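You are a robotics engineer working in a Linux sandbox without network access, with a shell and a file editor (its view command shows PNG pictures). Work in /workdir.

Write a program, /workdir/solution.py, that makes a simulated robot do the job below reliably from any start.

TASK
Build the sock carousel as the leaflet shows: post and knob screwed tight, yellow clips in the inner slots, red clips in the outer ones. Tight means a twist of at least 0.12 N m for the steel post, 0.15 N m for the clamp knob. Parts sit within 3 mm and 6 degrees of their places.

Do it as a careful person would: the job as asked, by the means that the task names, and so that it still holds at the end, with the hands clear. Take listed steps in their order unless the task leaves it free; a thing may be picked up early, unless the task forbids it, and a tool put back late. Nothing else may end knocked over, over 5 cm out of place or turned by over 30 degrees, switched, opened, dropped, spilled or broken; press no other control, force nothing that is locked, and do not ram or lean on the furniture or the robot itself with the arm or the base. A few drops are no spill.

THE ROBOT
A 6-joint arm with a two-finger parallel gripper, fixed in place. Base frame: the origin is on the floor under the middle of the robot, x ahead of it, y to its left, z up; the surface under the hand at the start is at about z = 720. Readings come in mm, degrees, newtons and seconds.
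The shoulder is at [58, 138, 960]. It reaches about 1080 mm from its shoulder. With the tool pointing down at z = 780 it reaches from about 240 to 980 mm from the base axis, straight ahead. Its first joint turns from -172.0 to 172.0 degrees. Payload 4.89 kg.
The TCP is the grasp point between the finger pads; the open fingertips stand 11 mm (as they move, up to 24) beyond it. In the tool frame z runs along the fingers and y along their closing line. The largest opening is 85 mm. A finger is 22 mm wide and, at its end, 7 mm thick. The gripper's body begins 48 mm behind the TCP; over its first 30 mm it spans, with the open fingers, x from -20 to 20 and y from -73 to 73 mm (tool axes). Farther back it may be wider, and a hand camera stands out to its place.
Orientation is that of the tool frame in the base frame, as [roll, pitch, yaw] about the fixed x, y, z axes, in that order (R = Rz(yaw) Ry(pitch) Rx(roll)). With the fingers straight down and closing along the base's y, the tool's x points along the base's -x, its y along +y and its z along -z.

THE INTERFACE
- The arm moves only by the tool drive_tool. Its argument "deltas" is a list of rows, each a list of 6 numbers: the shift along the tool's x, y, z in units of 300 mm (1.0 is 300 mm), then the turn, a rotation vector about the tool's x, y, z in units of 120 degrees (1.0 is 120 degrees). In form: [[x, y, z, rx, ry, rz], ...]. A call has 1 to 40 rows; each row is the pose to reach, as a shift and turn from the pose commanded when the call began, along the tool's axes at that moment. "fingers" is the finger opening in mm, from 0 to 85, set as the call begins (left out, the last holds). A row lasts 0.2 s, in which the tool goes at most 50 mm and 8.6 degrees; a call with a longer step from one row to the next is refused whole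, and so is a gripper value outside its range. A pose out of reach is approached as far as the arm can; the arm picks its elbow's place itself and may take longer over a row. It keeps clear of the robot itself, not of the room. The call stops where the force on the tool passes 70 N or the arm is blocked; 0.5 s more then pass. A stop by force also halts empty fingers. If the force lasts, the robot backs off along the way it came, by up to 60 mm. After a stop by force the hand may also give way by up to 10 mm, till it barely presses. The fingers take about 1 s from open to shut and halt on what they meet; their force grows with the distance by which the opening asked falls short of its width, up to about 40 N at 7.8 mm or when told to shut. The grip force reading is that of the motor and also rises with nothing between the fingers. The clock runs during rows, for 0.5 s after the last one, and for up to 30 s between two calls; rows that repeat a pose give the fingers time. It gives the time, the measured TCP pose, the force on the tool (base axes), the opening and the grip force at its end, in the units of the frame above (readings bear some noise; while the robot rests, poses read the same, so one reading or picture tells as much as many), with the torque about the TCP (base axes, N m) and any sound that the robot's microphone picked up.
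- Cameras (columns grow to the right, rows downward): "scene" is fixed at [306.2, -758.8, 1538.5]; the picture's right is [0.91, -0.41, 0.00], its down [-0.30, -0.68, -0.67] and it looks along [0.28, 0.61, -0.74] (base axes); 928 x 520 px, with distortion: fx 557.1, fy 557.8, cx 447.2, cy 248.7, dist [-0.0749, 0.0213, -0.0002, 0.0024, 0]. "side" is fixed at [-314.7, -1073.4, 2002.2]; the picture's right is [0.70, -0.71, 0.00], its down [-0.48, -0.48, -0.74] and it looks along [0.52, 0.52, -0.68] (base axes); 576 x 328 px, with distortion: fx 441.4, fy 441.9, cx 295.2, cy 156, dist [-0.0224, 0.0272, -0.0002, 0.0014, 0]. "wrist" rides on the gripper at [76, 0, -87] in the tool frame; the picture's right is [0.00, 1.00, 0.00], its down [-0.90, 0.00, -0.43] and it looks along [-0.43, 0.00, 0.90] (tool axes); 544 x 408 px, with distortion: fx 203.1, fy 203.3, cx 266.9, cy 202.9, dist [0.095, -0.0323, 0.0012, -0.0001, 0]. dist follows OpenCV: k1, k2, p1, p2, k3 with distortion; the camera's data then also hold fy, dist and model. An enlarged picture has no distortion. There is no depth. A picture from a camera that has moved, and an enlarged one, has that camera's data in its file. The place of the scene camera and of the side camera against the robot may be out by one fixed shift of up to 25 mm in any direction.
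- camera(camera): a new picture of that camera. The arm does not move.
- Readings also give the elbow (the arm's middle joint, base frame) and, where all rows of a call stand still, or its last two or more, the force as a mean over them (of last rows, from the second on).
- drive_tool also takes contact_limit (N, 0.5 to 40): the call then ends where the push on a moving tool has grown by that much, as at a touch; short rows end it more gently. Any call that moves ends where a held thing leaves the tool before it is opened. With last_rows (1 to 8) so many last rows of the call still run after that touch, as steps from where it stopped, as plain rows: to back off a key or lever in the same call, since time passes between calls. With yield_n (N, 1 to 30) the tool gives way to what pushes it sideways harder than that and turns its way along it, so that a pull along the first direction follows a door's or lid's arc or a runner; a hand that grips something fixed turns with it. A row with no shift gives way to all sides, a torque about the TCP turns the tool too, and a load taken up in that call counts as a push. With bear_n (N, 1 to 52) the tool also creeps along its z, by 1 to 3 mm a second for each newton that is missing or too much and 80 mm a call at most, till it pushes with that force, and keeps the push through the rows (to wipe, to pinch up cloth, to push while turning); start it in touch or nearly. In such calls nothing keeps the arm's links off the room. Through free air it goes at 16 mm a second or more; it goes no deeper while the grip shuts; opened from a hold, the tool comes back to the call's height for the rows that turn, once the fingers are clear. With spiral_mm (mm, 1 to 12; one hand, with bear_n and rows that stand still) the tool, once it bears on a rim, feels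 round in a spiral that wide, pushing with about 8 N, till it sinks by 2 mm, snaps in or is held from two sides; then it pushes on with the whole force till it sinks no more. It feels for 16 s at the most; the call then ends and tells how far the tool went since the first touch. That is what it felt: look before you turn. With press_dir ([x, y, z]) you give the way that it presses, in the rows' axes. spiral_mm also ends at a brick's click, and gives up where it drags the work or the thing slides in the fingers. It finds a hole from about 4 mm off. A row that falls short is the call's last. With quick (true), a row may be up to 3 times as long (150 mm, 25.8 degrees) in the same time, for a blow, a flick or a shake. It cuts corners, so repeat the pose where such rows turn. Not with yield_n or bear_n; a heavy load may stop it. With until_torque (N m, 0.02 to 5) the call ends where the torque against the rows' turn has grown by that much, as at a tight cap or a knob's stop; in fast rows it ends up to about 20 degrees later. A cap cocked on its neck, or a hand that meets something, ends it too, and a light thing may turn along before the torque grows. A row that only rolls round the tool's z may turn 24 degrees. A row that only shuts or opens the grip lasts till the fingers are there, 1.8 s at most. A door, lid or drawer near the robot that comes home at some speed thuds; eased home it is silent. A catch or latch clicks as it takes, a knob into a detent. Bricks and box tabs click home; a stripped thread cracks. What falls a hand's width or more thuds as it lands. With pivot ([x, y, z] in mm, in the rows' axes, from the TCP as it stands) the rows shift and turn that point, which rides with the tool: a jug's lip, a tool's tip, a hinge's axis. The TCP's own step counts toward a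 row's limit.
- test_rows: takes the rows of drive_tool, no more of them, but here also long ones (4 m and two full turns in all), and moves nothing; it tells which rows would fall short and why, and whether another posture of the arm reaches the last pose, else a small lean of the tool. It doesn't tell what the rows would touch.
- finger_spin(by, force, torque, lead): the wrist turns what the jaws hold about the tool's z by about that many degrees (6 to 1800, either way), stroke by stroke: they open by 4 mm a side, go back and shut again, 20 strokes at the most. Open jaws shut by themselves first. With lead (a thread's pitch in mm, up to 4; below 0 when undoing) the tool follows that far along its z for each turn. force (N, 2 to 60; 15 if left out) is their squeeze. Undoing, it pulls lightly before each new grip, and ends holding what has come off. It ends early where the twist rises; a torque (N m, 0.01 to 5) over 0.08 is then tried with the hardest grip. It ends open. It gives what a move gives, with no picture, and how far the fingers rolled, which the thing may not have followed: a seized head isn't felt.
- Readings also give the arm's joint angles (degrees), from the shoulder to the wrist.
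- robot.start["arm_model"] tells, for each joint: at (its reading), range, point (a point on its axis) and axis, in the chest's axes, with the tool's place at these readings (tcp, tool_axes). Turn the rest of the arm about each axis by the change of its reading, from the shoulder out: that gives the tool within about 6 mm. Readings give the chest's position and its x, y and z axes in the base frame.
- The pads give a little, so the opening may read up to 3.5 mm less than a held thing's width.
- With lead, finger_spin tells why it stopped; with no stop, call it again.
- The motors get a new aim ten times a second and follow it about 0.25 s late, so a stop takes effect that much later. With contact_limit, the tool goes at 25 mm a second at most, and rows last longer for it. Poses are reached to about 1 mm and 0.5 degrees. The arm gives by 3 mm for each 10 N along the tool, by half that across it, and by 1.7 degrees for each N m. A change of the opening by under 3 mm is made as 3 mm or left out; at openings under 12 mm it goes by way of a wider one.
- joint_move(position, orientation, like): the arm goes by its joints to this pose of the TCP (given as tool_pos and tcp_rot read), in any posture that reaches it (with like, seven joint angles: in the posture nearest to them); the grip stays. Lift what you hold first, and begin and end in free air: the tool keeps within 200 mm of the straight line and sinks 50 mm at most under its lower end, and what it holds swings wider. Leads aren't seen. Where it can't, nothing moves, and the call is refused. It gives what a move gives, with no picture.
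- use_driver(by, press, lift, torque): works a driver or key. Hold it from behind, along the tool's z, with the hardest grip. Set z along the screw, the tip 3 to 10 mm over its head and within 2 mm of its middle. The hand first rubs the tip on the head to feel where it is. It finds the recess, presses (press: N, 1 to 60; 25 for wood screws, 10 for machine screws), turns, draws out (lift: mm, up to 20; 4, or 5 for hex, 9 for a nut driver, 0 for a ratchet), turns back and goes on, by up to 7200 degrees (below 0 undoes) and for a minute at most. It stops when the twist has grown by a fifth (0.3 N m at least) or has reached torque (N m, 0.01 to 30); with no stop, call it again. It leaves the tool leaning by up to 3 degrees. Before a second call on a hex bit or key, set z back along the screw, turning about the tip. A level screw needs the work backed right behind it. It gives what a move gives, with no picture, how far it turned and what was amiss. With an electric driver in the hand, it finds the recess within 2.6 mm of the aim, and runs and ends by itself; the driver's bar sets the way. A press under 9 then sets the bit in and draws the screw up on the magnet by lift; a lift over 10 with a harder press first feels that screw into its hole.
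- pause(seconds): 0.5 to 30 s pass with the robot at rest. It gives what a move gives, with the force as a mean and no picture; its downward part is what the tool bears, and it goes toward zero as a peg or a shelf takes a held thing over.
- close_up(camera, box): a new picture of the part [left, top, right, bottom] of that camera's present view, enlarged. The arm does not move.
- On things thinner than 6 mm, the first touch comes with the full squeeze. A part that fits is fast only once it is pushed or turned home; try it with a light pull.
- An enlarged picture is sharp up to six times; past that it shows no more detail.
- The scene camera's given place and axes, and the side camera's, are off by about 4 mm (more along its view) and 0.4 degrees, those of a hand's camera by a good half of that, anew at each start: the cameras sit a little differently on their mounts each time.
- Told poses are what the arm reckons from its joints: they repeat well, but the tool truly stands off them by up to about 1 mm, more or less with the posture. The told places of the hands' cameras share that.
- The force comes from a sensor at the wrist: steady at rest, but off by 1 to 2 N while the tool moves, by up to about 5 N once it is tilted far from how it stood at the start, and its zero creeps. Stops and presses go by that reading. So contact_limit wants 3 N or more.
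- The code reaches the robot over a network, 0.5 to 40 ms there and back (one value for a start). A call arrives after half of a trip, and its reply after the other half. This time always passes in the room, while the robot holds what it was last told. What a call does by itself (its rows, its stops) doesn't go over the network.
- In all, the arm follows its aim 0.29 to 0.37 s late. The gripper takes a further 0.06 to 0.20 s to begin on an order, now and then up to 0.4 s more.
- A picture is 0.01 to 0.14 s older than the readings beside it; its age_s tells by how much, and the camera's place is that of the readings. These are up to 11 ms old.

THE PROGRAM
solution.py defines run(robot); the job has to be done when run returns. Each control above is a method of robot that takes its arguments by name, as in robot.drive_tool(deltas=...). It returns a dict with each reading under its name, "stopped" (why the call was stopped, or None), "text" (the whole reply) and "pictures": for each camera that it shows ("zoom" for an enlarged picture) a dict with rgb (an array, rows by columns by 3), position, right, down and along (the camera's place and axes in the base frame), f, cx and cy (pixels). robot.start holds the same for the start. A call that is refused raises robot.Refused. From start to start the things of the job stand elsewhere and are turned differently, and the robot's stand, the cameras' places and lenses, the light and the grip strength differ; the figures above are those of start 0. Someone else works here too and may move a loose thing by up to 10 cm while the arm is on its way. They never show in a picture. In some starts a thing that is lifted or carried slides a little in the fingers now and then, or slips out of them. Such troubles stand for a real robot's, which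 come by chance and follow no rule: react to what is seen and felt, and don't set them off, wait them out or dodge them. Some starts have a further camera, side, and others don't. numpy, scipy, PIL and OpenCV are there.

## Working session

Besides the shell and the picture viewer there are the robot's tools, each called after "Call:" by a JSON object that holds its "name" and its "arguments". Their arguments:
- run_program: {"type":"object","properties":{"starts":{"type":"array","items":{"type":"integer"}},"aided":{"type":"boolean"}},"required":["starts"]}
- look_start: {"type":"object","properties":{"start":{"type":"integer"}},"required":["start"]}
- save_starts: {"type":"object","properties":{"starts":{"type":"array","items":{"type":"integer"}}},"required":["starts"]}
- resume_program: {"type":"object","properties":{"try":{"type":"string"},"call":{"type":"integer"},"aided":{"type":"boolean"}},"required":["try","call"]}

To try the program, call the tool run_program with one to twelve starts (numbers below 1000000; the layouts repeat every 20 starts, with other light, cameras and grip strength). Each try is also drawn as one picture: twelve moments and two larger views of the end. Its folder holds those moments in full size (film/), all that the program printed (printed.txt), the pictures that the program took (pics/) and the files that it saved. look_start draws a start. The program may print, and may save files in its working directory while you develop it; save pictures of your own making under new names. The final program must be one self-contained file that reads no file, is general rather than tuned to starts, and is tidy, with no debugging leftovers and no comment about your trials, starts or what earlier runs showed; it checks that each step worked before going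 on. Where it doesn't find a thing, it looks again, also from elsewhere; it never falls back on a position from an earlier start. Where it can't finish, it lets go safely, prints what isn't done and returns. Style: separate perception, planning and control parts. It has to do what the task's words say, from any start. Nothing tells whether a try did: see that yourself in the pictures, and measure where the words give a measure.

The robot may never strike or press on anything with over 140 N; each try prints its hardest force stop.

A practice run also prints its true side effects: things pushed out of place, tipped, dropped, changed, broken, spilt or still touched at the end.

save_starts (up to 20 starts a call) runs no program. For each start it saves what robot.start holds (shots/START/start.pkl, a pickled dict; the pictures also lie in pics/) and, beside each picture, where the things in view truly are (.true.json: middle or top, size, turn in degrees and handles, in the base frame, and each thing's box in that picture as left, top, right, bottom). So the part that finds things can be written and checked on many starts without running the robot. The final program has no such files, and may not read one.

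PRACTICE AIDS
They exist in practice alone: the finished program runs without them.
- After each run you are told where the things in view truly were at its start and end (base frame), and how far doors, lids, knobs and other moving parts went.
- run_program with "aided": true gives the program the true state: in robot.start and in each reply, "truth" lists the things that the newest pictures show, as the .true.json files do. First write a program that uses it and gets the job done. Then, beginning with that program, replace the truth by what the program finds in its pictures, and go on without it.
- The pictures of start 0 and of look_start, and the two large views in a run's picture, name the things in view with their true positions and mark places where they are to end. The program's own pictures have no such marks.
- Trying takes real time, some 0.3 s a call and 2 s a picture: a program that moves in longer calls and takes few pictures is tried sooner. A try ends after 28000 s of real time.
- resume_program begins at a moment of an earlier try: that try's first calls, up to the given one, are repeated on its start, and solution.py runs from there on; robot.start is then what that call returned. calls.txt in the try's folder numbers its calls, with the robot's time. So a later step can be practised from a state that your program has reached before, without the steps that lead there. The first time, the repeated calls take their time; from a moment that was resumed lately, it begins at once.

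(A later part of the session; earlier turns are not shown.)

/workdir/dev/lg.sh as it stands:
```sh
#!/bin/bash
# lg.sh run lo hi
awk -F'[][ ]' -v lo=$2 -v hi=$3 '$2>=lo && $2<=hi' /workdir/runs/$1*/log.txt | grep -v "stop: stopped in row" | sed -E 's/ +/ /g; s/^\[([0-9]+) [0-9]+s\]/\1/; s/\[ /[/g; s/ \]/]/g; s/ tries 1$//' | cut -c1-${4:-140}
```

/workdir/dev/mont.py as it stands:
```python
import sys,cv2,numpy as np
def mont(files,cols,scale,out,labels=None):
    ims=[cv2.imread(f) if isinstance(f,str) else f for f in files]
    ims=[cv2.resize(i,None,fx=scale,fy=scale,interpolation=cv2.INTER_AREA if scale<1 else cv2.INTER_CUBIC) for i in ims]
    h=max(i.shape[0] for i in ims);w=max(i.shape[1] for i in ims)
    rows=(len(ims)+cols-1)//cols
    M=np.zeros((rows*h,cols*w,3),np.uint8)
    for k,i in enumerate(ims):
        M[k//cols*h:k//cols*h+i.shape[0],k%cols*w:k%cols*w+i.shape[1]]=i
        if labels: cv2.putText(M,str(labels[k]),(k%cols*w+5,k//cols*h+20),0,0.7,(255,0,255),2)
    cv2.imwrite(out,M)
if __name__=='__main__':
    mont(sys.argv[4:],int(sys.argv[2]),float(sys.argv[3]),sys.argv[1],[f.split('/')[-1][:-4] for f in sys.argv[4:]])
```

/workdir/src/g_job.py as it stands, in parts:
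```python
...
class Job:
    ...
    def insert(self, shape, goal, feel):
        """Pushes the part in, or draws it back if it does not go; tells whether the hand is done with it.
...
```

View /tmp/m.png

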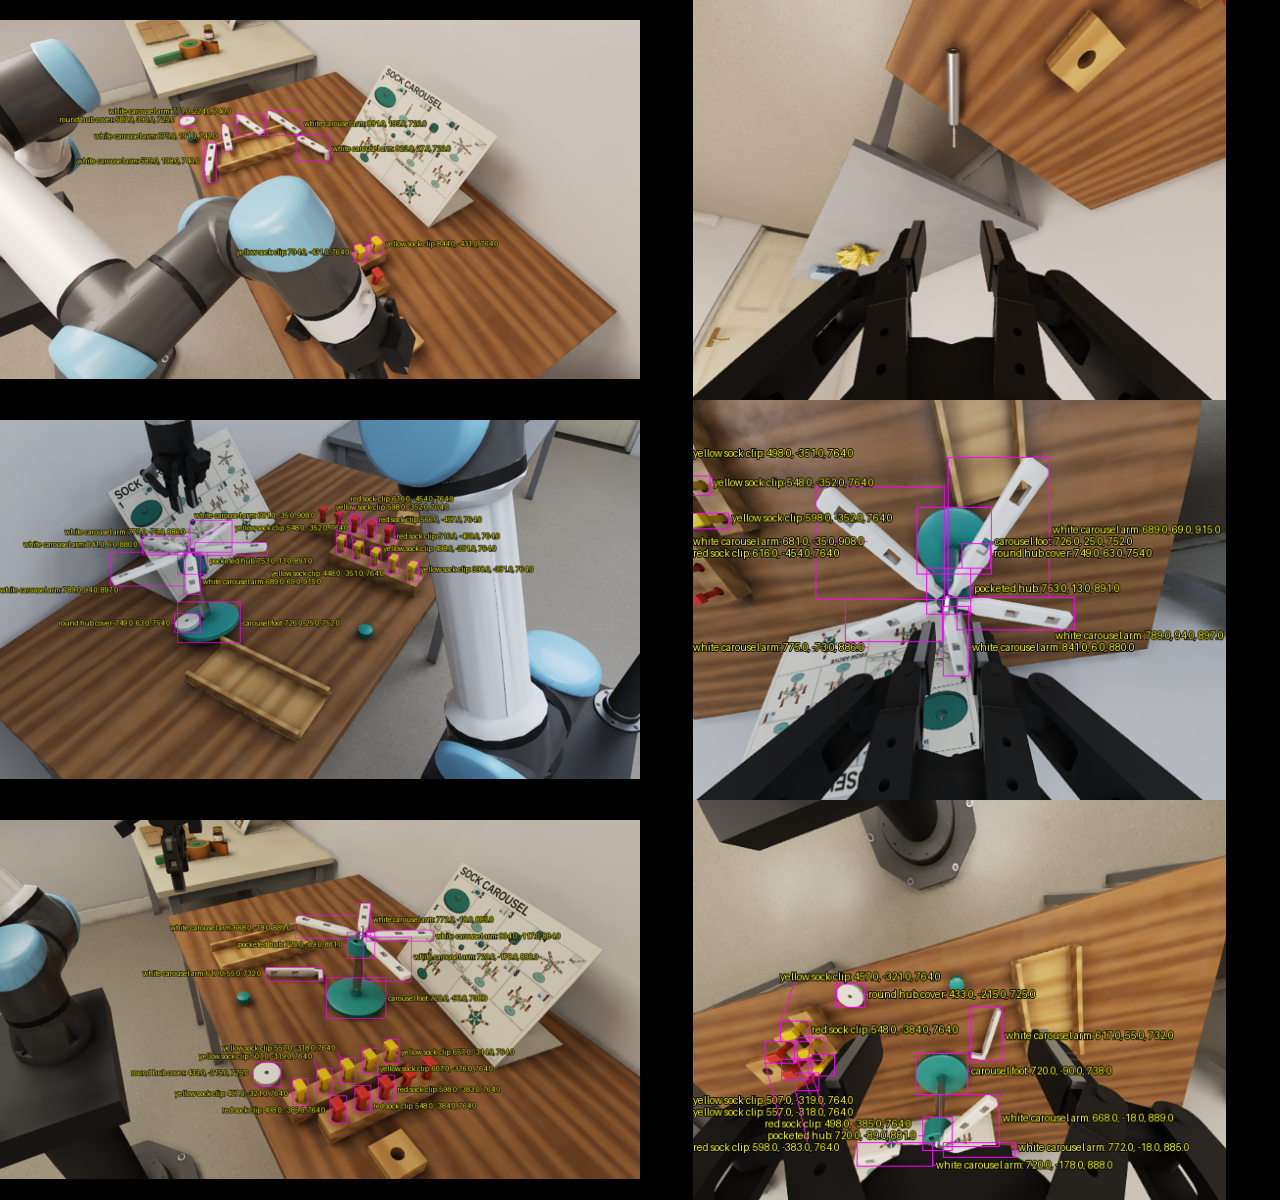

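```bash
cd /workdir && dev/lg.sh 030_start127 267 280 170; python3 - <<'EOF'
import sys,glob
sys.path.insert(0,'/workdir/dev')
from mont import mont
d='/workdir/runs/030_start126/'; e='/workdir/runs/030_start130/'
fs=[glob.glob(d+p)[0] for p in ('o0109_anyhow*','o0112_*','o0114_anyhow*','o0143_anyhow*')]+[glob.glob(e+p)[0] for p in ('o0267*','o0296*')]
mont(fs,3,0.8,'/tmp/m2.png')
EOF
```

```text
267 fitted arm sup 0.97 n314 shift [-0.5 -1. -3.1] turn [0.4 -2.8 0.3]
267 STEP fit the cover
267 route cover [730.1 -139. 720.1] yaw 0.6 tilt 0.1 None 0.0s
267 route cover [730.1 -139. 720.1] yaw 0.6 tilt 0.1 None 0.0s
267 CARRY [691.62 -171.12 720.72] -> [750. 225. 719.14] over 30 post
269 fitted post's top sup 0.91 n45 shift [-0.6 0.2 0.1] turn [0. -0. 0.]
270 move err [-0.61 -0.57 0.37] F [1.1 -0.1 0.3] gap 21.7
271 GRIPFORCE 34.7
274 move err [-27.05 -183. 6.5] F [1.2 -0.1 -0.1] gap 0.0
278 Trying again, since the foot is not where it was.
```

```bash
cd /workdir && wc -l src/* && cat build.sh && cat src/a_geometry.py src/b_parts.py
```

```text
   173 src/a_geometry.py
   166 src/b_parts.py
   450 src/c_perception.py
   543 src/d_planning.py
   179 src/e_control.py
   288 src/f_scout.py
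   347 src/g_job.py
  2146 total
#!/bin/bash
# build.sh final | build.sh dev [resume.pkl] [stop-text] [experiment.py]
cd /workdir
if [ "$1" = final ]; then cat src/*.py > solution.py
else { cat src/*.py dev/harness.py; echo "RESUME='${2:+/workdir/$2}'; STOP='$3'; EXPERIMENT=None"; [ -n "$4" ] && cat "$4"; } > solution.py; fi
python3 -m py_compile solution.py && wc -l solution.py
"""Builds the sock carousel: post, hub, five arms, cover, knob, yellow clips, red clips.

Parts: geometry and part models, perception, planning, control, and the job itself.
Lengths are in mm, angles in degrees, forces in N.
"""
import collections
import contextlib
import functools
import itertools

import cv2
import numpy as np
from scipy import ndimage
from scipy.spatial import ConvexHull, cKDTree
from scipy.spatial.transform import Rotation

# ======================================================================================
# Geometry
# ======================================================================================
X, Y, Z = np.eye(3)


def unit(v):
    return np.asarray(v, float) / max(np.linalg.norm(v), 1e-9)


def wrap(angle, period=360.0):
    return (angle + period / 2) % period - period / 2


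def bearing(v):
    return float(np.degrees(np.arctan2(v[1], v[0])))


def heading(angle):
    return np.array([np.cos(np.radians(angle)), np.sin(np.radians(angle)), 0.0])


def angle_between(a, b):
    return float(np.degrees(np.arccos(np.clip(unit(a) @ unit(b), -1, 1))))


def rotation(vector):
    return cv2.Rodrigues(np.radians(np.asarray(vector, float)))[0]


def rotation_vector(matrix):
    return Rotation.from_matrix(matrix).as_rotvec(degrees=True)


class Pose:
    """A rigid transform."""

    def __init__(self, p=(0, 0, 0), R=None):
        self.p = np.array(p, float)
        self.R = np.eye(3) if R is None else np.array(R, float)

    def __matmul__(self, other):
        return Pose(self.R @ other.p + self.p, self.R @ other.R)

    def __call__(self, points):
        return np.asarray(points, float) @ self.R.T + self.p

    def inv(self):
        return Pose(-self.R.T @ self.p, self.R.T)

    def shifted(self, shift):
        return Pose(self.p + shift, self.R)

    def turned(self, vector, about=None):
        """Turned by a rotation vector in the outer frame, about a point (its own origin by default)."""
        about, turn = self.p if about is None else np.asarray(about, float), rotation(vector)
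        return Pose(about + turn @ (self.p - about), turn @ self.R)

    def towards(self, other, share):
        turn = rotation(share * rotation_vector(other.R @ self.R.T))
        return Pose(self.p + share * (other.p - self.p), turn @ self.R)

    def apart(self, other):
        """Distance and angle to another pose."""
        return np.linalg.norm(other.p - self.p), np.linalg.norm(rotation_vector(other.R @ self.R.T))

    @property
    def yaw(self):
        return bearing(self.R[:, 0])

    @property
    def tilt(self):
        return angle_between(self.R[:, 2], Z)


def upright(p, yaw=0.0):
    return Pose(p, rotation(yaw * Z))


def twist(q):
    return Pose(q[:3], rotation(q[3:6]))


def axes_from(z, y):
    """Right-handed axes with the given z and a y as near as can be to the given one."""
    z = unit(z)
    x = unit(np.cross(y, z))
    return np.column_stack([x, np.cross(z, x), z])


def pointing_down(yaw):
    """Tool axes with the fingers down and the hand camera looking towards the bearing yaw."""
    return rotation(yaw * Z) @ np.diag([-1.0, 1.0, -1.0])


def circle(radius, count=32):
    a = np.linspace(0, 2 * np.pi, count, endpoint=False)
    return radius * np.column_stack([np.cos(a), np.sin(a)])


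def rectangle(x0, x1, y0, y1):
    return np.array([[x0, y0], [x1, y0], [x1, y1], [x0, y1]], float)


def rounded(x0, x1, y0, y1, radius):
    a = np.radians([[180], [270], [0], [90]] + np.linspace(0, 90, 4))
    corners = rectangle(x0 + radius, x1 - radius, y0 + radius, y1 - radius)
    return (corners[:, None] + radius * np.stack([np.cos(a), np.sin(a)], -1)).reshape(-1, 2)


def layers(*levels):
    """The corners of a convex solid, from pairs of an outline and its height."""
    return np.vstack([np.column_stack([outline, np.full(len(outline), z)]) for outline, z in levels])


def box(x0, x1, y0, y1, z0, z1):
    return layers((rectangle(x0, x1, y0, y1), z0), (rectangle(x0, x1, y0, y1), z1))


def lathe(*profile, count=32):
    return layers(*[(circle(radius, count), z) for radius, z in profile])


def ramp(values, low, high):
    """0 at low, 1 at high, linear between."""
    return np.clip((values - low) / (high - low), 0, 1)


def surface(solid, spacing):
    """Points spread over the faces of a convex solid."""
    points = [solid]
    for a, b, c in solid[ConvexHull(solid).simplices]:
        steps = int(2 * max(np.linalg.norm([b - a, c - a, c - b], axis=1)) / spacing) + 1
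        u, v = np.mgrid[:steps + 1, :steps + 1].reshape(2, -1) / steps
        points.append((a + np.outer(u, b - a) + np.outer(v, c - a))[u + v < 1.0001])
    points = np.vstack(points)
    return points[np.unique(np.round(points / spacing), axis=0, return_index=True)[1]]


def box_distance(points, boxes):
    """The least distance from any of the points to any box (rows of low and high corners); below 0 inside."""
    if not len(points):
        return np.inf
    beyond = np.maximum(boxes[:, None, 0] - points, points - boxes[:, None, 1])
    return float((np.linalg.norm(np.maximum(beyond, 0), axis=2) + np.minimum(beyond.max(2), 0)).min())


def behind(eye, points, boxes):
    """Which points are hidden from an eye by any of the boxes."""
    crossings = (boxes[:, :, None] - eye) / (points - eye + 1e-6)
    enter, leave = crossings.min(1).max(2), crossings.max(1).min(2)
    return ((enter < leave) & (enter < 1) & (leave > 0)).any(0)


def segment_distance(points, a, b):
    share = np.clip((points - a) @ (b - a) / ((b - a) @ (b - a)), 0, 1)
    return np.linalg.norm(points - a - np.outer(share, b - a), axis=1)


# ======================================================================================
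# Models of the parts, the things around them, and the hand
# ======================================================================================
TABLE_HEIGHT = 720.0
THREAD_LEAD = 1.25
POST_SEAT, HUB_SEAT, COVER_SEAT, KNOB_SEAT = 24.0, 144.0, 186.0, 196.0     # above the foot's underside
SHAFT_LENGTH, POST_LENGTH = 120.0, 184.0
IN_STAND, IN_RACK = Pose(5 * Z), Pose(70 * Z)                               # how the post and the clips are laid out
RACK_TOP = 34.0                                                             # what is lower is hidden in the rack
INNER_SLOT, OUTER_SLOT = 67.0, 122.0                                        # along an arm, from its peg
POCKETS = [upright(18 * heading(72 * k) + 42 * Z, 72 * k) for k in range(5)]   # the arms' poses on the hub
CAROUSEL_RADIUS = 165.0
PALM = -47.0
HAND_CAMERA = Pose((76, 0, -87), axes_from((-0.4315, 0, 0.9021), (-0.9021, 0, -0.4315)))


def finger_tip(gap):
    """How far the fingertips stand beyond the TCP at this opening."""
    return np.sqrt(57.5 ** 2 - (gap / 2 - 5.7) ** 2) - 33


def finger_boxes(gap):
    half, tip = gap / 2, finger_tip(gap)
    right = np.array([[(-11, half, tip - 8), (11, half + 7.5, tip)],
                      [(-11, half, tip - 40), (11, half + 13.5, tip - 7)],
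                      [(-14, half + 2, tip - 58), (14, half + 24, tip - 38)],
                      [(-19, half + 12, tip - 70), (19, half + 33, tip - 44)]])
    left = right.copy()
    left[:, :, 1] = -right[:, ::-1, 1]
    return np.vstack([right, left])


BODY_BOXES = np.array([[(-20, -66, -95), (20, 66, PALM - 1)],
                       [(-40, -40, -150), (40, 40, -72)],
                       [(-57, -20, -128), (-38, 20, -84)],
                       [(30, -20, -128), (104, 20, -76)]], float)


def behind_hand(points, gap):
    """Which points (in the tool's frame) the hand hides from its own camera."""
    return behind(HAND_CAMERA.p, points, np.vstack([finger_boxes(gap), BODY_BOXES[:1]]) + [[-1.0], [1.0]])


class Shape:
    """A kind of thing: its colour, convex solids, the rims of its blind holes, and how it can rest.

    period is the turn about its own z that leaves it the same (0 for a round thing), trials the turns that
    look alike from afar; rests are rotation vectors from upright, the usual one first.
    """

    def __init__(self, name, colour, solids, rims=(), period=0, trials=(0,), rests=((0, 0, 0),), spacing=4.0):
        self.name, self.colour, self.solids, self.rims = name, colour, solids, rims
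        self.period, self.trials, self.spacing, self.is_round = period, trials, spacing, period < 90
        self.corners = np.vstack(solids)
        self.centre = (self.corners.min(0) + self.corners.max(0)) / 2
        self.radius = np.linalg.norm(self.corners - self.centre, axis=1).max()
        self.boxes = np.array([(solid.min(0), solid.max(0)) for solid in solids])
        self.rests = [self.resting(rotation(vector)) for vector in rests]

    def cloud(self):
        return np.vstack([surface(solid, self.spacing) for solid in self.solids])

    def resting(self, R):
        """Its pose with these axes when it lies on z = 0 with its middle over the origin."""
        middle = R @ self.centre
        return Pose((-middle[0], -middle[1], -(self.corners @ R[2]).min()), R)


def slab(outline, z0, z1, edge):
    """A convex outline drawn out from z0 to z1, with chamfers of the given size."""
    low, high = outline.min(0), outline.max(0)
    inner = (low + high) / 2 + (outline - (low + high) / 2) * (1 - 2 * edge / (high - low))
    return layers((inner, z0), (outline, z0 + edge), (outline, z1 - edge), (inner, z1))


def arm_solids():
    def piece(*outline):
        return slab(np.array(outline, float), -10, 0, 0.4)

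    end = rounded(130.65, 146, -12, 12, 5)[4:12]
    bar = np.array([(22, 5.65), (141, 5.65), (141, 12), (22, 12)])
    return [piece((-5, -6), (12, -6), (12, 6), (-5, 6)),
            piece((10, -6), (22, -12), (58.35, -12), (58.35, 12), (22, 12), (10, 6)),
            piece(*rectangle(75.65, 113.35, -12, 12)), piece((130.65, -12), *end, (130.65, 12)),
            piece(*bar), piece(*bar * (1, -1)),
            layers((rectangle(-5, 5, -5, 5), -9), (rectangle(-5, 5, -5, 5), -35), (rectangle(-4, 4, -4, 4), -36))]


def clip_shape(colour):
    head = slab(rounded(-12.9, 12.9, -8.9, 8.9, 2), 0, 12, 1.35)
    body = layers((rectangle(-8, 8, -5, 5), 1), (rectangle(-8, 8, -5, 5), -54), (rectangle(-4, 4, -5, 5), -64))
    shape = Shape(colour + " clip", colour, [head, body], period=180, trials=(0, 45, 90, 135),
                  rests=CLIP_RESTS + [(0, 0, 0), OVER])
    shape.rests.insert(0, IN_RACK)
    return shape


ON_SIDE, OVER, CLIP_RESTS = (90, 0, 0), (180, 0, 0), [(86.5, 0, 0), (0, 85, 0)]
MIRROR = "mirror"       # no colour of its own
FOOT = Shape("foot", "teal", [lathe((72, 0), (72, 11), (70, 13), count=64), lathe((15, 12), (14, 24))])
POST = Shape("post", MIRROR, [lathe((11, 0), (11, SHAFT_LENGTH), count=24),
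                              lathe((4, SHAFT_LENGTH), (4, POST_LENGTH - 1), (3, POST_LENGTH), count=16)],
             [layers((circle(11, 24), SHAFT_LENGTH))], rests=[ON_SIDE])
POST_TOP = Shape("post's top", "white", [lathe((11, SHAFT_LENGTH - 0.5), (11, SHAFT_LENGTH), count=24),
                                         POST.solids[1]])
POST_GLEAM = Shape("lying post's bright stripe", "grey", [solid * (0.72, 0.72, 1) for solid in POST.solids])
POST_TOP.rests, POST_GLEAM.rests = [Pose()], POST.rests
HUB = Shape("hub", "teal", [slab(circle(29, 48), 0, 32, 1)],
            [pocket(layers((rectangle(-5.35, 5.35, -5.35, 5.35), -10))) for pocket in POCKETS]
            + [layers((circle(4.55, 12), z)) for z in (0, 32)],
            period=72, trials=(0, 18, 36, 54), rests=[(0, 0, 0), OVER, ON_SIDE])
ARM = Shape("arm", "white", arm_solids(), period=360, trials=(0, 180),
            rests=[(0, 10.4, 0), OVER, ON_SIDE, (-90, 0, 0)])
COVER = Shape("cover", "white", [slab(circle(28, 48), 0, 10, 1)], [layers((circle(4.55, 12), 10))])
KNOB = Shape("knob", "teal", [lathe((15.6, 4), (15.6, 17.5), (11, 20.5), (4, 22)), lathe((10, 0), (10, 4))]
             + [lathe((3.7, 3.5), (3.7, 17.2), count=10) + 13.5 * heading(36 * k) for k in range(10)],
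             [layers((circle(4.2, 12), 0))], period=36, trials=(0, 18), rests=[(0, 0, 0), OVER, ON_SIDE])
YELLOW_CLIP, RED_CLIP = clip_shape("yellow"), clip_shape("red")
TRAY = Shape("tray", "wood", [box(-135, 135, -57, 57, 0, 4), box(-135, 135, 53, 61, 0, 30),
                              box(-135, 135, -61, -53, 0, 30)], period=180)
RACK = Shape("rack", "wood", [box(-125, 125, -22.5, 22.5, 0, 32)], period=180, spacing=6)
STAND = Shape("stand", "wood", [box(-35, 35, -35, 35, 0, 28)], period=90, spacing=6)
LEAFLET = Shape("leaflet", "white", [layers((rectangle(0, 195, -215, 215), 0), (rectangle(144, 150, -215, 215), 272))],
                spacing=10)
LEAFLET_SHADE = Shape("ground behind the leaflet", "white", [layers((rectangle(0, 1, -215, 215), 0),
                                                                    (rectangle(700, 701, -480, 480), 1))])
CROWN = Shape("room that the arms will take", "white", [lathe((CAROUSEL_RADIUS, 172), (CAROUSEL_RADIUS, COVER_SEAT))],
              spacing=8)
PARTS = {POST: 1, HUB: 1, ARM: 5, COVER: 1, KNOB: 1, YELLOW_CLIP: 5, RED_CLIP: 5}      # in the leaflet's order
CLIP_SLOTS = {YELLOW_CLIP: INNER_SLOT, RED_CLIP: OUTER_SLOT}
FIXTURES = {TRAY: 1, RACK: 2, STAND: 1}


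class Thing:
    """One thing in the room, where it is believed to be."""

    def __init__(self, shape, pose):
        self.shape, self.pose, self.fitted = shape, pose, False

    @property
    def middle(self):
        return self.pose(self.shape.centre)

    @property
    def top(self):
        return self.pose(self.shape.corners)[:, 2].max()

    @property
    def cloud(self):
        return self.pose(self.shape.cloud)

    @property
    def look(self):
        """The shape by which it is recognised from above."""
        return self.shape if self.shape is not POST else POST_TOP if self.pose.tilt < 30 else POST_GLEAM

    @property
    def marks(self):
        return self.pose(self.look.corners)

    def hides(self, eye, points):
        """Which points lie behind it, seen from an eye."""
        return behind(self.pose.inv()(eye), self.pose.inv()(points), self.shape.boxes)
```

```bash
cd /workdir && cat src/c_perception.py
```

```text
# ======================================================================================
# Perception
# ======================================================================================
class Lens:
    """What is learnt about the hand camera: its colour cast and how it truly sits on its mount."""

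    def __init__(self):
        self.correction, self.gain, self.table_tone = Pose(), np.ones(3, np.float32), 38.0

    def balance(self, views):
        pixels = np.vstack([view.smooth[::3, ::3].reshape(-1, 3) for view in views])
        pale = pixels[(pixels.min(1) > 0.72 * pixels.max(1)) & (abs(pixels.max(1) - 195) < 52)]
        if len(pale) > 200:
            self.gain = 1 / np.median(pale / pale.mean(1, keepdims=True), axis=0)
        hue, strength, value = cv2.cvtColor(pixels[None] * self.gain, cv2.COLOR_RGB2HSV)[0].T
        brown = (abs(hue - 30) < 15) & (strength > 0.35) & (value > 60)
        if brown.any():
            self.table_tone = float(np.median((hue + 20 * strength)[brown]))
        for view in views:
            view.shares.clear()

    def share(self, rgb, colour):
        """How well each pixel goes with a colour, from 0 to 1."""
        hue, strength, value = cv2.split(cv2.cvtColor(rgb * self.gain, cv2.COLOR_RGB2HSV))
        hue, tone = np.where(hue > 300, hue - 360, hue), hue + 20 * strength - self.table_tone
        teal = ramp(abs(hue - 172), 55, 35) * ramp(strength, 0.15, 0.28) * ramp(value, 15, 30)
        brown = ramp(abs(hue - 32), 24, 18) * ramp(strength, 0.15, 0.25) * ramp(value, 20, 40)
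        yellow = ramp(hue + 30 * strength, 62, 67) * ramp(hue, 36, 42) * ramp(hue, 85, 72) * ramp(value, 35, 55)
        return {"teal": lambda: teal,
                "white": lambda: ramp(strength, 0.36, 0.2) * ramp(value, 60, 100),
                "grey": lambda: ramp(strength, 0.45, 0.25),
                "yellow": lambda: yellow * ramp(strength, 0.3, 0.4),
                "pale yellow": lambda: np.maximum(yellow, ramp(abs(hue - 60), 16, 12)) * ramp(strength, 0.16, 0.26),
                "red": lambda: ramp(abs(hue - 1), 18, 12) * ramp(strength, 0.32, 0.45) * ramp(value, 35, 55),
                "wood": lambda: brown * ramp(tone, 3.5, 6.5) * ramp(strength, 0.28, 0.36) * (1 - yellow),
                "table": lambda: brown * ramp(strength, 0.26, 0.36) * (1 - yellow)}[colour]()


class View:
    """One enlarged picture of the hand camera, with the hand as it stood."""

    def __init__(self, picture, lens, tool, gap):
        u, _, v = np.linalg.svd(np.column_stack([picture["right"], picture["down"], picture["along"]]))
        self.told, self.lens, self.tool, self.gap = Pose(picture["position"], u @ v), lens, tool, gap
        self.focus, self.centre = picture["f"], np.array([picture["cx"], picture["cy"]])
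        self.smooth = cv2.GaussianBlur(np.asarray(picture["rgb"], np.float32), (0, 0), 0.8)
        self.size = np.array(self.smooth.shape[1::-1])
        self.shares, self.screen, self.blockers = {}, None, []

    @property
    def camera(self):
        return self.told @ self.lens.correction

    def share(self, colour):
        if colour not in self.shares:
            self.shares[colour] = self.lens.share(self.smooth, colour).astype(np.float32)
        return self.shares[colour]

    def project(self, points, camera=None):
        seen = (camera or self.camera).inv()(points)
        return seen[..., :2] / np.maximum(seen[..., 2:], 5.0) * self.focus + self.centre

    def shows(self, points, camera=None, border=4):
        """Which points lie in the picture, and not behind the fingers or anything else that is known to hide them."""
        pixels = self.project(points, camera)
        shown = ((pixels > border) & (pixels < self.size - border - 1)).all(1)
        if self.screen is not None:
            column, row = np.clip(np.round(pixels), 0, self.size - 1).astype(int).T
            shown &= self.screen[row, column] == 0
        for thing in self.blockers:
            shown &= ~thing.hides(self.told.p, points)
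        return shown & ~behind_hand(self.tool.inv()(points), self.gap)

    def outlines(self, shape, pose, camera=None, above=-np.inf):
        """The mask of a thing in this picture, and the corners that bound each of its solids."""
        mask, loops = np.zeros(self.size[::-1], np.uint8), []
        for solid in shape.solids:
            points = np.maximum(pose(solid), (-np.inf, -np.inf, above))
            pixels = np.clip(self.project(points, camera), -5000, 5000)
            order = cv2.convexHull(pixels.astype(np.float32), returnPoints=False)[:, 0]
            cv2.fillConvexPoly(mask, np.round(pixels[order] * 16).astype(np.int32), 1, shift=4)
            loops.append(points[order])
        return mask, loops

    def screen_off(self, shape, pose, above=-np.inf):
        """Leaves out the pixels that a nearer thing covers, or its part above a height."""
        mask = cv2.dilate(self.outlines(shape, pose, above=above)[0], np.ones((7, 7), np.uint8))
        self.screen = mask if self.screen is None else self.screen | mask

    def sample(self, image, pixels):
        pixels = pixels.astype(np.float32)
        return cv2.remap(image, pixels[..., 0], pixels[..., 1], cv2.INTER_LINEAR, borderMode=cv2.BORDER_REPLICATE)


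class Edges:
    """Points on a thing's outline and rims in one view, and how far off the picture's edges lie from them."""

    def __init__(self, view, camera, shape, colour, pose, reach, floor):
        self.camera = camera
        mask, loops = view.outlines(shape, pose, camera)
        facing = unit(camera.p - pose(shape.centre)) @ pose.R[:, 2]
        rims = [pose(rim) for rim in shape.rims if facing * np.sign(rim[0, 2] - shape.centre[2]) > 0.3]
        spots = [self.spread(view, loop, number >= len(loops)) for number, loop in enumerate(loops + rims)]
        points, normals, on_rim = (np.concatenate(column) for column in zip(*spots))
        pixels = view.project(points, camera)
        column, row = np.clip(np.round(pixels + 2.2 * normals), 0, view.size - 1).astype(int).T
        keep = (on_rim | (mask[row, column] == 0)) & view.shows(points, camera) & (points[:, 2] > floor)
        self.points, self.pixels, self.normals, self.on_rim = points[keep], pixels[keep], normals[keep], on_rim[keep]
        self.offset = self.weight = self.inside = self.blended = np.zeros(0)
        if keep.any():
            self.search(view, colour, reach)
        seen = camera.inv()(self.points)
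        across = np.column_stack([self.normals, -(self.normals * seen[:, :2]).sum(1) / seen[:, 2]])
        self.pull = (across * view.focus / seen[:, 2:]) @ camera.R.T

    def spread(self, view, loop, is_rim):
        """Evenly spaced points round a loop, with normals that point away from the material."""
        pixels = np.clip(view.project(loop, self.camera), -5000, 5000)
        sides = np.roll(pixels, -1, 0) - pixels
        lengths = np.linalg.norm(sides, axis=1) + 1e-9
        marks = np.arange(1.0, lengths.sum(), max(4.0, lengths.sum() / 200))
        side = np.searchsorted(np.cumsum(lengths), marks)
        share = 1 - (np.cumsum(lengths)[side] - marks) / lengths[side]
        normals = (sides[:, ::-1] * (1, -1) / lengths[:, None])[side]
        normals *= np.sign((normals * (pixels[side] - pixels.mean(0))).sum(1, keepdims=True)) * (-1 if is_rim else 1)
        return loop[side] + share[:, None] * (np.roll(loop, -1, 0) - loop)[side], normals, np.full(len(side), is_rim)

    def search(self, view, colour, reach):
        step = 0.5 if reach < 8 else 1.0
        one, count = int(1 / step), int((reach + 2.5) / step)
        along = np.arange(-count, count + 1) * step
        line = self.pixels[:, None] + along[:, None] * self.normals[:, None]
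        rgb = view.sample(view.smooth, line)
        drop = np.roll(rgb, one, 1) - np.roll(rgb, -one, 1)
        slope = np.linalg.norm(drop, axis=2)
        inside, outside = np.ones_like(slope), np.zeros_like(slope)
        if colour != MIRROR:
            share = view.sample(view.share(colour), line)
            slope[self.on_rim] = np.maximum(drop[self.on_rim].sum(2), 0) / 1.7
            inside, outside = np.roll(share, 2 * one, 1), np.roll(share, -2 * one, 1) * ~self.on_rim[:, None]
        before, after = np.roll(slope, 1, 1), np.roll(slope, -1, 1)
        score = ramp(slope, 3, 22) * inside * (1 - 0.75 * outside) * (slope >= before) * (slope >= after)
        best = np.argmax(score * np.exp(-0.5 * (along / reach) ** 2) * (abs(along) <= reach), axis=1)
        at = np.arange(len(best)), best
        bend = np.minimum(before[at] - 2 * slope[at] + after[at], -1e-6)
        self.offset = along[best] + step * np.clip(0.5 * (before[at] - after[at]) / bend, -1, 1)
        self.weight = score[at] * (abs(along[best]) <= reach)
        self.inside, self.blended = inside[:, count], (inside * outside)[:, count]

    def motion(self, frame):
        """How the points move along their normals, per mm and degree of a shift and turn in a frame."""
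        lever = np.radians(np.cross(self.points - frame.p, self.pull))
        return np.hstack([self.pull @ frame.R, lever @ frame.R])

    @property
    def matched(self):
        return (self.weight > 0.15) & (abs(self.offset) < 1.5)

    @property
    def lopsidedness(self):
        return np.linalg.norm(self.normals[self.matched].mean(0) - self.normals.mean(0)) if self.matched.any() else 1.0


class Fit(Thing):
    """The pose that best lays a shape's edges onto those of some views.

    slack says how far the guess may be off (three shifts, three turns) in the anchor's frame, reach how far
    edges are looked for; what lies below floor is hidden, and rim_trust weighs rims against the outline.
    seen is the length of the outline in view, support the share of it that was found (less if all lies on one
    side), and merit ranks rival fits to the same views.
    """
    MOUNT_SLACK = np.array([2.0, 2.0, 2.5, 0.25, 0.25, 0.25])
    ARM_SLACK = 0.3
    UNEVENLY_LIT = {"white": "grey", "yellow": "pale yellow"}

    def __init__(self, shape, guess, views, slack, anchor=None, reach=6.0, floor=-np.inf, calibrate=False,
                 shaded=False, rim_trust=1.0):
        super().__init__(shape, guess)
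        self.rim_trust = rim_trust
        self.colour = self.UNEVENLY_LIT.get(shape.colour, shape.colour) if shaded else shape.colour
        self.views, self.floor, self.anchor = views, floor, anchor or level_frame(shape, guess)
        self.mount, self.cameras = Pose(), [view.camera for view in views]
        loose = np.repeat([self.ARM_SLACK] * (len(views) - 1) + [self.ARM_SLACK if calibrate else 0.0], 3)
        self.slack = np.maximum(np.concatenate([slack, self.MOUNT_SLACK * calibrate, loose]), 1e-3)
        self.moved = np.zeros(len(self.slack))
        for span in np.geomspace(max(reach, 1.0), 0.5, 5 + int(reach > 4) + int(reach > 10)):
            self.improve(self.edges(span))
        self.found = self.edges(0.5)
        self.seen = sum(len(edges.offset) for edges in self.found)
        matched = sum(edges.matched.sum() for edges in self.found)
        unclear = sum((edges.blended * ~edges.matched).sum() for edges in self.found)
        missed = self.seen - matched - 0.6 * unclear
        self.support, self.merit = matched / (matched + missed + 3), matched - 1.5 * missed
        self.support *= 1 - 0.5 * ramp(min(edges.lopsidedness for edges in self.found), 0.45, 0.8)

    def edges(self, span):
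        return [Edges(view, camera, self.shape, self.colour, self.pose,
                      np.clip(span * view.focus / np.linalg.norm(self.middle - camera.p), 2.5, 50), self.floor)
                for view, camera in zip(self.views, self.cameras)]

    def improve(self, found):
        rows = []
        for number, edges in enumerate(found):
            block = np.zeros((len(edges.offset), len(self.slack)))
            block[:, :6], block[:, 6:12] = edges.motion(self.anchor), -edges.motion(edges.camera)
            block[:, 12 + 3 * number:15 + 3 * number] = block[:, 6:9]
            rows.append(block)
        rows = np.vstack(rows)
        offset, trust, on_rim = (np.concatenate([getattr(edges, key) for edges in found])
                                 for key in ("offset", "weight", "on_rim"))
        if trust.sum() < 2:
            return
        trust = trust * np.where(on_rim, self.rim_trust, 1)
        step, widest = np.zeros(len(self.slack)), max(np.percentile(abs(offset[trust > 0]), 80), 1.0)
        for scale in np.geomspace(1.5 * widest, max(widest / 3, 0.9), 4):
            weight = trust / (1 + ((offset - rows @ step) / scale) ** 2) ** 2 / (1 + 0.5 * scale) ** 2
            step = np.linalg.solve(rows.T @ (rows * weight[:, None]) + np.diag(self.slack ** -2),
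                                   rows.T @ (weight * offset) - self.moved / self.slack ** 2)
        self.moved += step
        self.pose = self.anchor @ twist(step) @ self.anchor.inv() @ self.pose
        self.anchor = self.anchor.shifted(self.anchor.R @ step[:3])
        self.mount = self.mount @ twist(step[6:12])
        self.cameras = [camera @ twist(step[6:12]) @ Pose(shift)
                        for camera, shift in zip(self.cameras, step[12:].reshape(-1, 3))]


def best_fit(fits):
    return max(fits, key=lambda fit: fit.merit, default=None)


def level_frame(shape, pose):
    """A level frame in the middle of a thing, with x under the thing's own x."""
    return upright(pose(shape.centre), pose.yaw)


class Plan:
    """The views of a survey, laid onto level planes and seen from straight above."""
    CELL = 2.5

    def __init__(self, views, level, middle, radius):
        self.views, self.level, self.maps = views, level, {}
        steps = np.arange(-radius, radius, self.CELL)
        self.grid = np.stack(np.meshgrid(middle[0] + steps, middle[1] + steps), -1)

    def map(self, colour, height):
        """The colour's share on a plane, from the view that looks most steeply; NaN where none shows it."""
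        height = 10 * round(height / 10)
        if (colour, height) not in self.maps:
            points = np.dstack([self.grid, np.full(self.grid.shape[:2], self.level + height)])
            result, steepest = np.full(points.shape[:2], np.nan, np.float32), np.zeros(points.shape[:2])
            for view in self.views:
                pixels, rays = view.project(points), view.camera.p - points
                steep = rays[..., 2] / np.linalg.norm(rays, axis=2)
                better = ((pixels > 1) & (pixels < view.size - 2)).all(2) & (steep > steepest)
                better[better] = view.shows(points[better], border=1)
                result[better], steepest[better] = view.sample(view.share(colour), pixels)[better], steep[better]
            self.maps[colour, height] = result
        return self.maps[colour, height]

    def stencil(self, shape, pose):
        """A filter that answers 1 to the shape's plan on an empty ground."""
        half = int(shape.radius / self.CELL) + 7
        inner = np.zeros((2 * half + 1, 2 * half + 1), np.uint8)
        for solid in shape.solids:
            hull = cv2.convexHull((pose(solid)[:, :2] / self.CELL + half).astype(np.float32))
            cv2.fillConvexPoly(inner, np.round(hull * 16).astype(np.int32), 1, shift=4)
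        away = ndimage.distance_transform_edt(~ndimage.binary_fill_holes(inner)) * self.CELL
        ring = (away > 5) & (away < 15)
        return (inner / inner.sum() - ring / ring.sum()).astype(np.float32)

    def spots(self, shape, rest, allowed, count, least=0.25):
        """The likeliest poses of a shape that rests in a given way."""
        heights = rest(shape.corners)[:, 2]
        shares = np.nan_to_num(self.map(shape.colour, heights.min() if shape is POST_TOP else 0.85 * heights.max()))
        standing = shape.is_round and abs(rest.R[2, 2]) > 0.99
        yaws = [0] if standing else np.arange(0, 360 if shape is POST_GLEAM else 180, np.clip(700 / shape.radius, 5, 20))
        scores = np.stack([cv2.filter2D(shares, -1, self.stencil(shape, upright((0, 0, 0), yaw) @ rest),
                                        borderType=cv2.BORDER_CONSTANT) for yaw in yaws])
        score = scores.max(0) * allowed
        apart = int(max(11, 0.5 * shape.radius / self.CELL))
        peaks = np.argwhere((score == ndimage.maximum_filter(score, apart)) & (score > least))
        peaks = sorted(map(tuple, peaks), key=lambda peak: -score[peak])[:count]
        return [upright((*self.grid[peak], self.level), yaws[scores[(slice(None), *peak)].argmax()]) for peak in peaks]

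    def table(self):
        """The outline of the table top, as far as it is seen."""
        brown = ndimage.binary_opening(self.map("table", 0) > 0.5, iterations=6)
        labels, count = ndimage.label(brown)
        if not count:
            return None
        points = self.grid[labels == np.bincount(labels[brown]).argmax()]
        return cv2.convexHull(points.astype(np.float32))[:, 0]

    def within(self, outline, margin):
        mask = np.zeros(self.grid.shape[:2], np.uint8)
        cv2.fillConvexPoly(mask, np.round((outline - self.grid[0, 0]) / self.CELL).astype(np.int32), 1)
        return (ndimage.distance_transform_edt(mask) - ndimage.distance_transform_edt(1 - mask)) * self.CELL > -margin

    def covered(self, things):
        mask = np.zeros(self.grid.shape[:2], np.uint8)
        for thing in things:
            if thing.middle[2] < self.level + 100:
                corners = (thing.pose(thing.shape.corners)[:, :2] - self.grid[0, 0]) / self.CELL
                cv2.fillConvexPoly(mask, cv2.convexHull(np.round(corners).astype(np.int32)), 1)
        return mask > 0

    def leaflet(self, table):
        """The leaflet's pose, from the long straight edge on which it stands."""
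        brown = self.map("table", 0) > 0.5
        sheet = ndimage.binary_opening(ndimage.binary_closing(self.map("white", 0) > 0.5, iterations=2), iterations=8)
        edge = self.grid[sheet & ndimage.binary_dilation(brown, iterations=2) & self.within(table, -25)]
        best = 80, None
        for yaw in np.arange(-50, 50, 0.5):
            local = edge @ rotation(yaw * Z)[:2, :2]
            depth = densest(local[:, 0], 7)
            row = local[abs(local[:, 0] - depth) < 3.6, 1]
            row = row[abs(row - densest(row, 440)) < 221]
            if len(row) > best[0]:
                middle = depth * heading(yaw) + np.percentile(row, [1, 99]).mean() * heading(yaw + 90)
                best = len(row), upright(middle + self.level * Z, yaw)
        return best[1]


def densest(values, width):
    """The middle of the window that holds the most values."""
    values = np.sort(values)
    if not len(values):
        return 0.0
    return values[np.argmax(np.searchsorted(values, values + width) - np.arange(len(values)))] + width / 2


def views_of(views, shape, pose, count=2):
    """The views that show the most of a thing, the best one last."""
    def worth(view):
        ray = view.camera.p - pose(shape.centre)
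        return view.shows(pose(shape.corners)).mean() ** 2 * unit(ray)[2] * view.focus / np.linalg.norm(ray)

    best = sorted(views, key=worth)[-count:]
    return [view for view in best if worth(view) >= 0.25 * worth(best[-1])]


def resting_poses(shape, spot, rests):
    """The poses of a thing on a spot, over some ways to rest and the turns that look alike from afar."""
    return [spot @ upright((0, 0, 0), turn) @ rest for rest in rests
            for turn in (shape.trials if rest.tilt < 15 else (0, 90, 180, 270) if shape.radius < 35 else (0, 180))]


def fit_resting(shape, spot, rests, views):
    """The best fit of a thing near a spot on the table; one that is long, or out of its usual attitude and not
    well matched, may be propped up on something."""
    views = views_of(views, shape, spot @ rests[0])
    floor = spot.p[2] + RACK_TOP if rests[0] is IN_RACK else -np.inf

    def best(lifts, slack):
        fits = [Fit(shape, guess, views, slack, reach=10, floor=floor)
                for lift in lifts for guess in resting_poses(shape, spot.shifted(lift * Z), rests)]
        return best_fit([fit for fit in fits if fit.cloud[:, 2].min() > spot.p[2] - 9] or fits)

    if shape in (ARM, POST_GLEAM):
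        return best((0, 18), (15, 15, 15, 2, 12, 15) if shape is ARM else (15, 15, 15, 10, 10, 15))
    fit = best([0], (15, 15, 1, 0.5, 0.5, 15))
    if 0.2 < fit.support < 0.7 and shape in PARTS and rests[0] is not shape.rests[0]:
        return best_fit([fit, best((8, 30), (15, 15, 12, 10, 10, 15))])
    return fit


def fit_loose(thing, views):
    """A new measure of a loose thing, near where it was seen."""
    shape, pose = thing.look, thing.pose
    floor = pose.p[2] - IN_RACK.p[2] + RACK_TOP if shape in CLIP_SLOTS and pose.tilt < 30 else -np.inf
    slack = (8, 8, 4, 2, 4, 8) if shape is ARM else (8, 8, 1.5, 1, 1, 8 * bool(shape.period or pose.tilt > 30))
    best = Fit(shape, pose, views, slack, reach=7, floor=floor)
    if best.support < 0.85:
        guesses = [pose.turned(turn * pose.R[:, 2], about=thing.middle) for turn in shape.trials]
        best = best_fit([best] + [Fit(shape, guess, views, slack, reach=12, floor=floor) for guess in guesses])
    return best


def fit_anyhow(first, views, level):
    """Goes on from a first fit, with views from two sides, to a thing that may lie any way up and on anything."""
    shape, pose = first.shape, first.pose
    if shape is ARM:
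        guesses = [pose @ Pose().turned(roll * X, about=-5 * Z) for roll in range(30, 360, 30)]
        guesses += [guess.turned(180 * Z, about=first.middle) for guess in guesses[2::3] + [pose]]
    else:
        rests = [rest for rest in shape.rests if rest is not IN_RACK]
        guesses = [guess for lift in (0, 13)
                   for guess in resting_poses(shape, upright((*first.middle[:2], level + lift), pose.yaw), rests)]
    fits = [Fit(shape, guess, views, (12, 12, 12, 12, 12, 12), reach=12) for guess in guesses]
    again = [Fit(shape, pose, views, (10, 10, 10, 8, 8, 8), reach=reach, floor=first.floor) for reach in (5, 14)]
    best = best_fit(again + [fit for fit in fits if fit.cloud[:, 2].min() > level - 6])
    return best if best.merit > best_fit(again).merit + 0.03 * best.seen else best_fit(again)


def fit_held(shape, guess, view, floor):
    """The fit of a thing between the fingers, where it may have slid down and swung."""
    pads = view.tool @ Pose((finger_tip(view.gap) - 8) * Z)
    across = pads.R[:, 1]
    slack = np.array((3, 0.7, 3, 0.7, 3, 4 * bool(shape.period) if shape.is_round else 0.7))
    kept = Fit(shape, guess, [view], slack, pads, 4, floor, shaded=True)
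    if kept.support > 0.8:
        return kept
    guesses = (guess.shifted(slide * (across[2] * across - Z)).turned(swing * across, about=pads.p)
               for slide in (0, 6, 13, 21) for swing in (0, 8, -8, 16, -16, 26, -26, 38, -38))
    slid = best_fit(Fit(shape, guess, [view], 1.5 * slack, pads, 6, floor, shaded=True) for guess in guesses)
    return slid if slid.merit > kept.merit + 0.15 * kept.seen and slid.support > 0.75 else kept


def detect(plan, shape, rests, allowed, count, known=(), least=0.45, doubted=(), former=()):
    """Up to count fits of different things of one shape, none of them where a known thing of that colour is."""
    taken = [thing for thing in known if thing.shape.colour == shape.colour.replace("grey", "white")]
    racks = [thing for thing in known if thing.shape is RACK]
    spots = [(spot, rests if shape is ARM else [rest]) for rest in (rests[:1] if shape is ARM else rests)
             for spot in plan.spots(shape, rest, allowed & ~plan.covered(taken), count + 3)]
    fits = [fit_resting(shape, *spot, plan.views) for spot in spots + [(thing.pose, [Pose()]) for thing in former]]
    for fit in fits:
        if fit.floor > -np.inf and not any(box_distance(rack.pose.inv()(fit.cloud), RACK.boxes) < 0 for rack in racks):
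            fit.support -= 0.2
    chosen = []
    for fit in ranked(fits, doubted):
        in_view = max(view.shows(fit.cloud[::5]).mean() for view in fit.views) > 0.5
        if in_view and fit.seen > 24 and fit.support > least and not any(overlap(fit, other) for other in chosen + taken):
            chosen.append(fit)
    return chosen[:count]


def detect_post(plan, allowed, known, doubted, anywhere):
    """The post: in a stand if no view tells against that, or else standing or lying anywhere."""
    guesses = [upright(stand.pose.p) @ IN_STAND for stand in known if stand.shape is STAND]
    fits = [Fit(POST_TOP, guess, views_of(plan.views, POST_TOP, guess), (5, 5, 1, 0.5, 0.5, 0), reach=8)
            for guess in guesses]
    fits = [fit for fit in fits
            if fit.support > 0.35 or fit.seen < 20 and not any(overlap(fit, other) for other in doubted)]
    if anywhere and not fits:
        fits = [fit for look in (POST_TOP, POST_GLEAM)
                for fit in detect(plan, look, look.rests, allowed, 1, known, 0.5, doubted)]
    return ranked(fits, doubted)[:1]


def ranked(fits, doubted):
    """The likeliest first; those in a place where a close look has found nothing come late."""
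    return sorted(fits, key=lambda fit: 0.3 * any(overlap(fit, other) for other in doubted) - fit.support)


def overlap(one, other):
    """Whether two sightings claim the same room."""
    apart = cKDTree(other.cloud).query(one.cloud[::3])[0]
    return (apart < 7).mean() > 0.35
```

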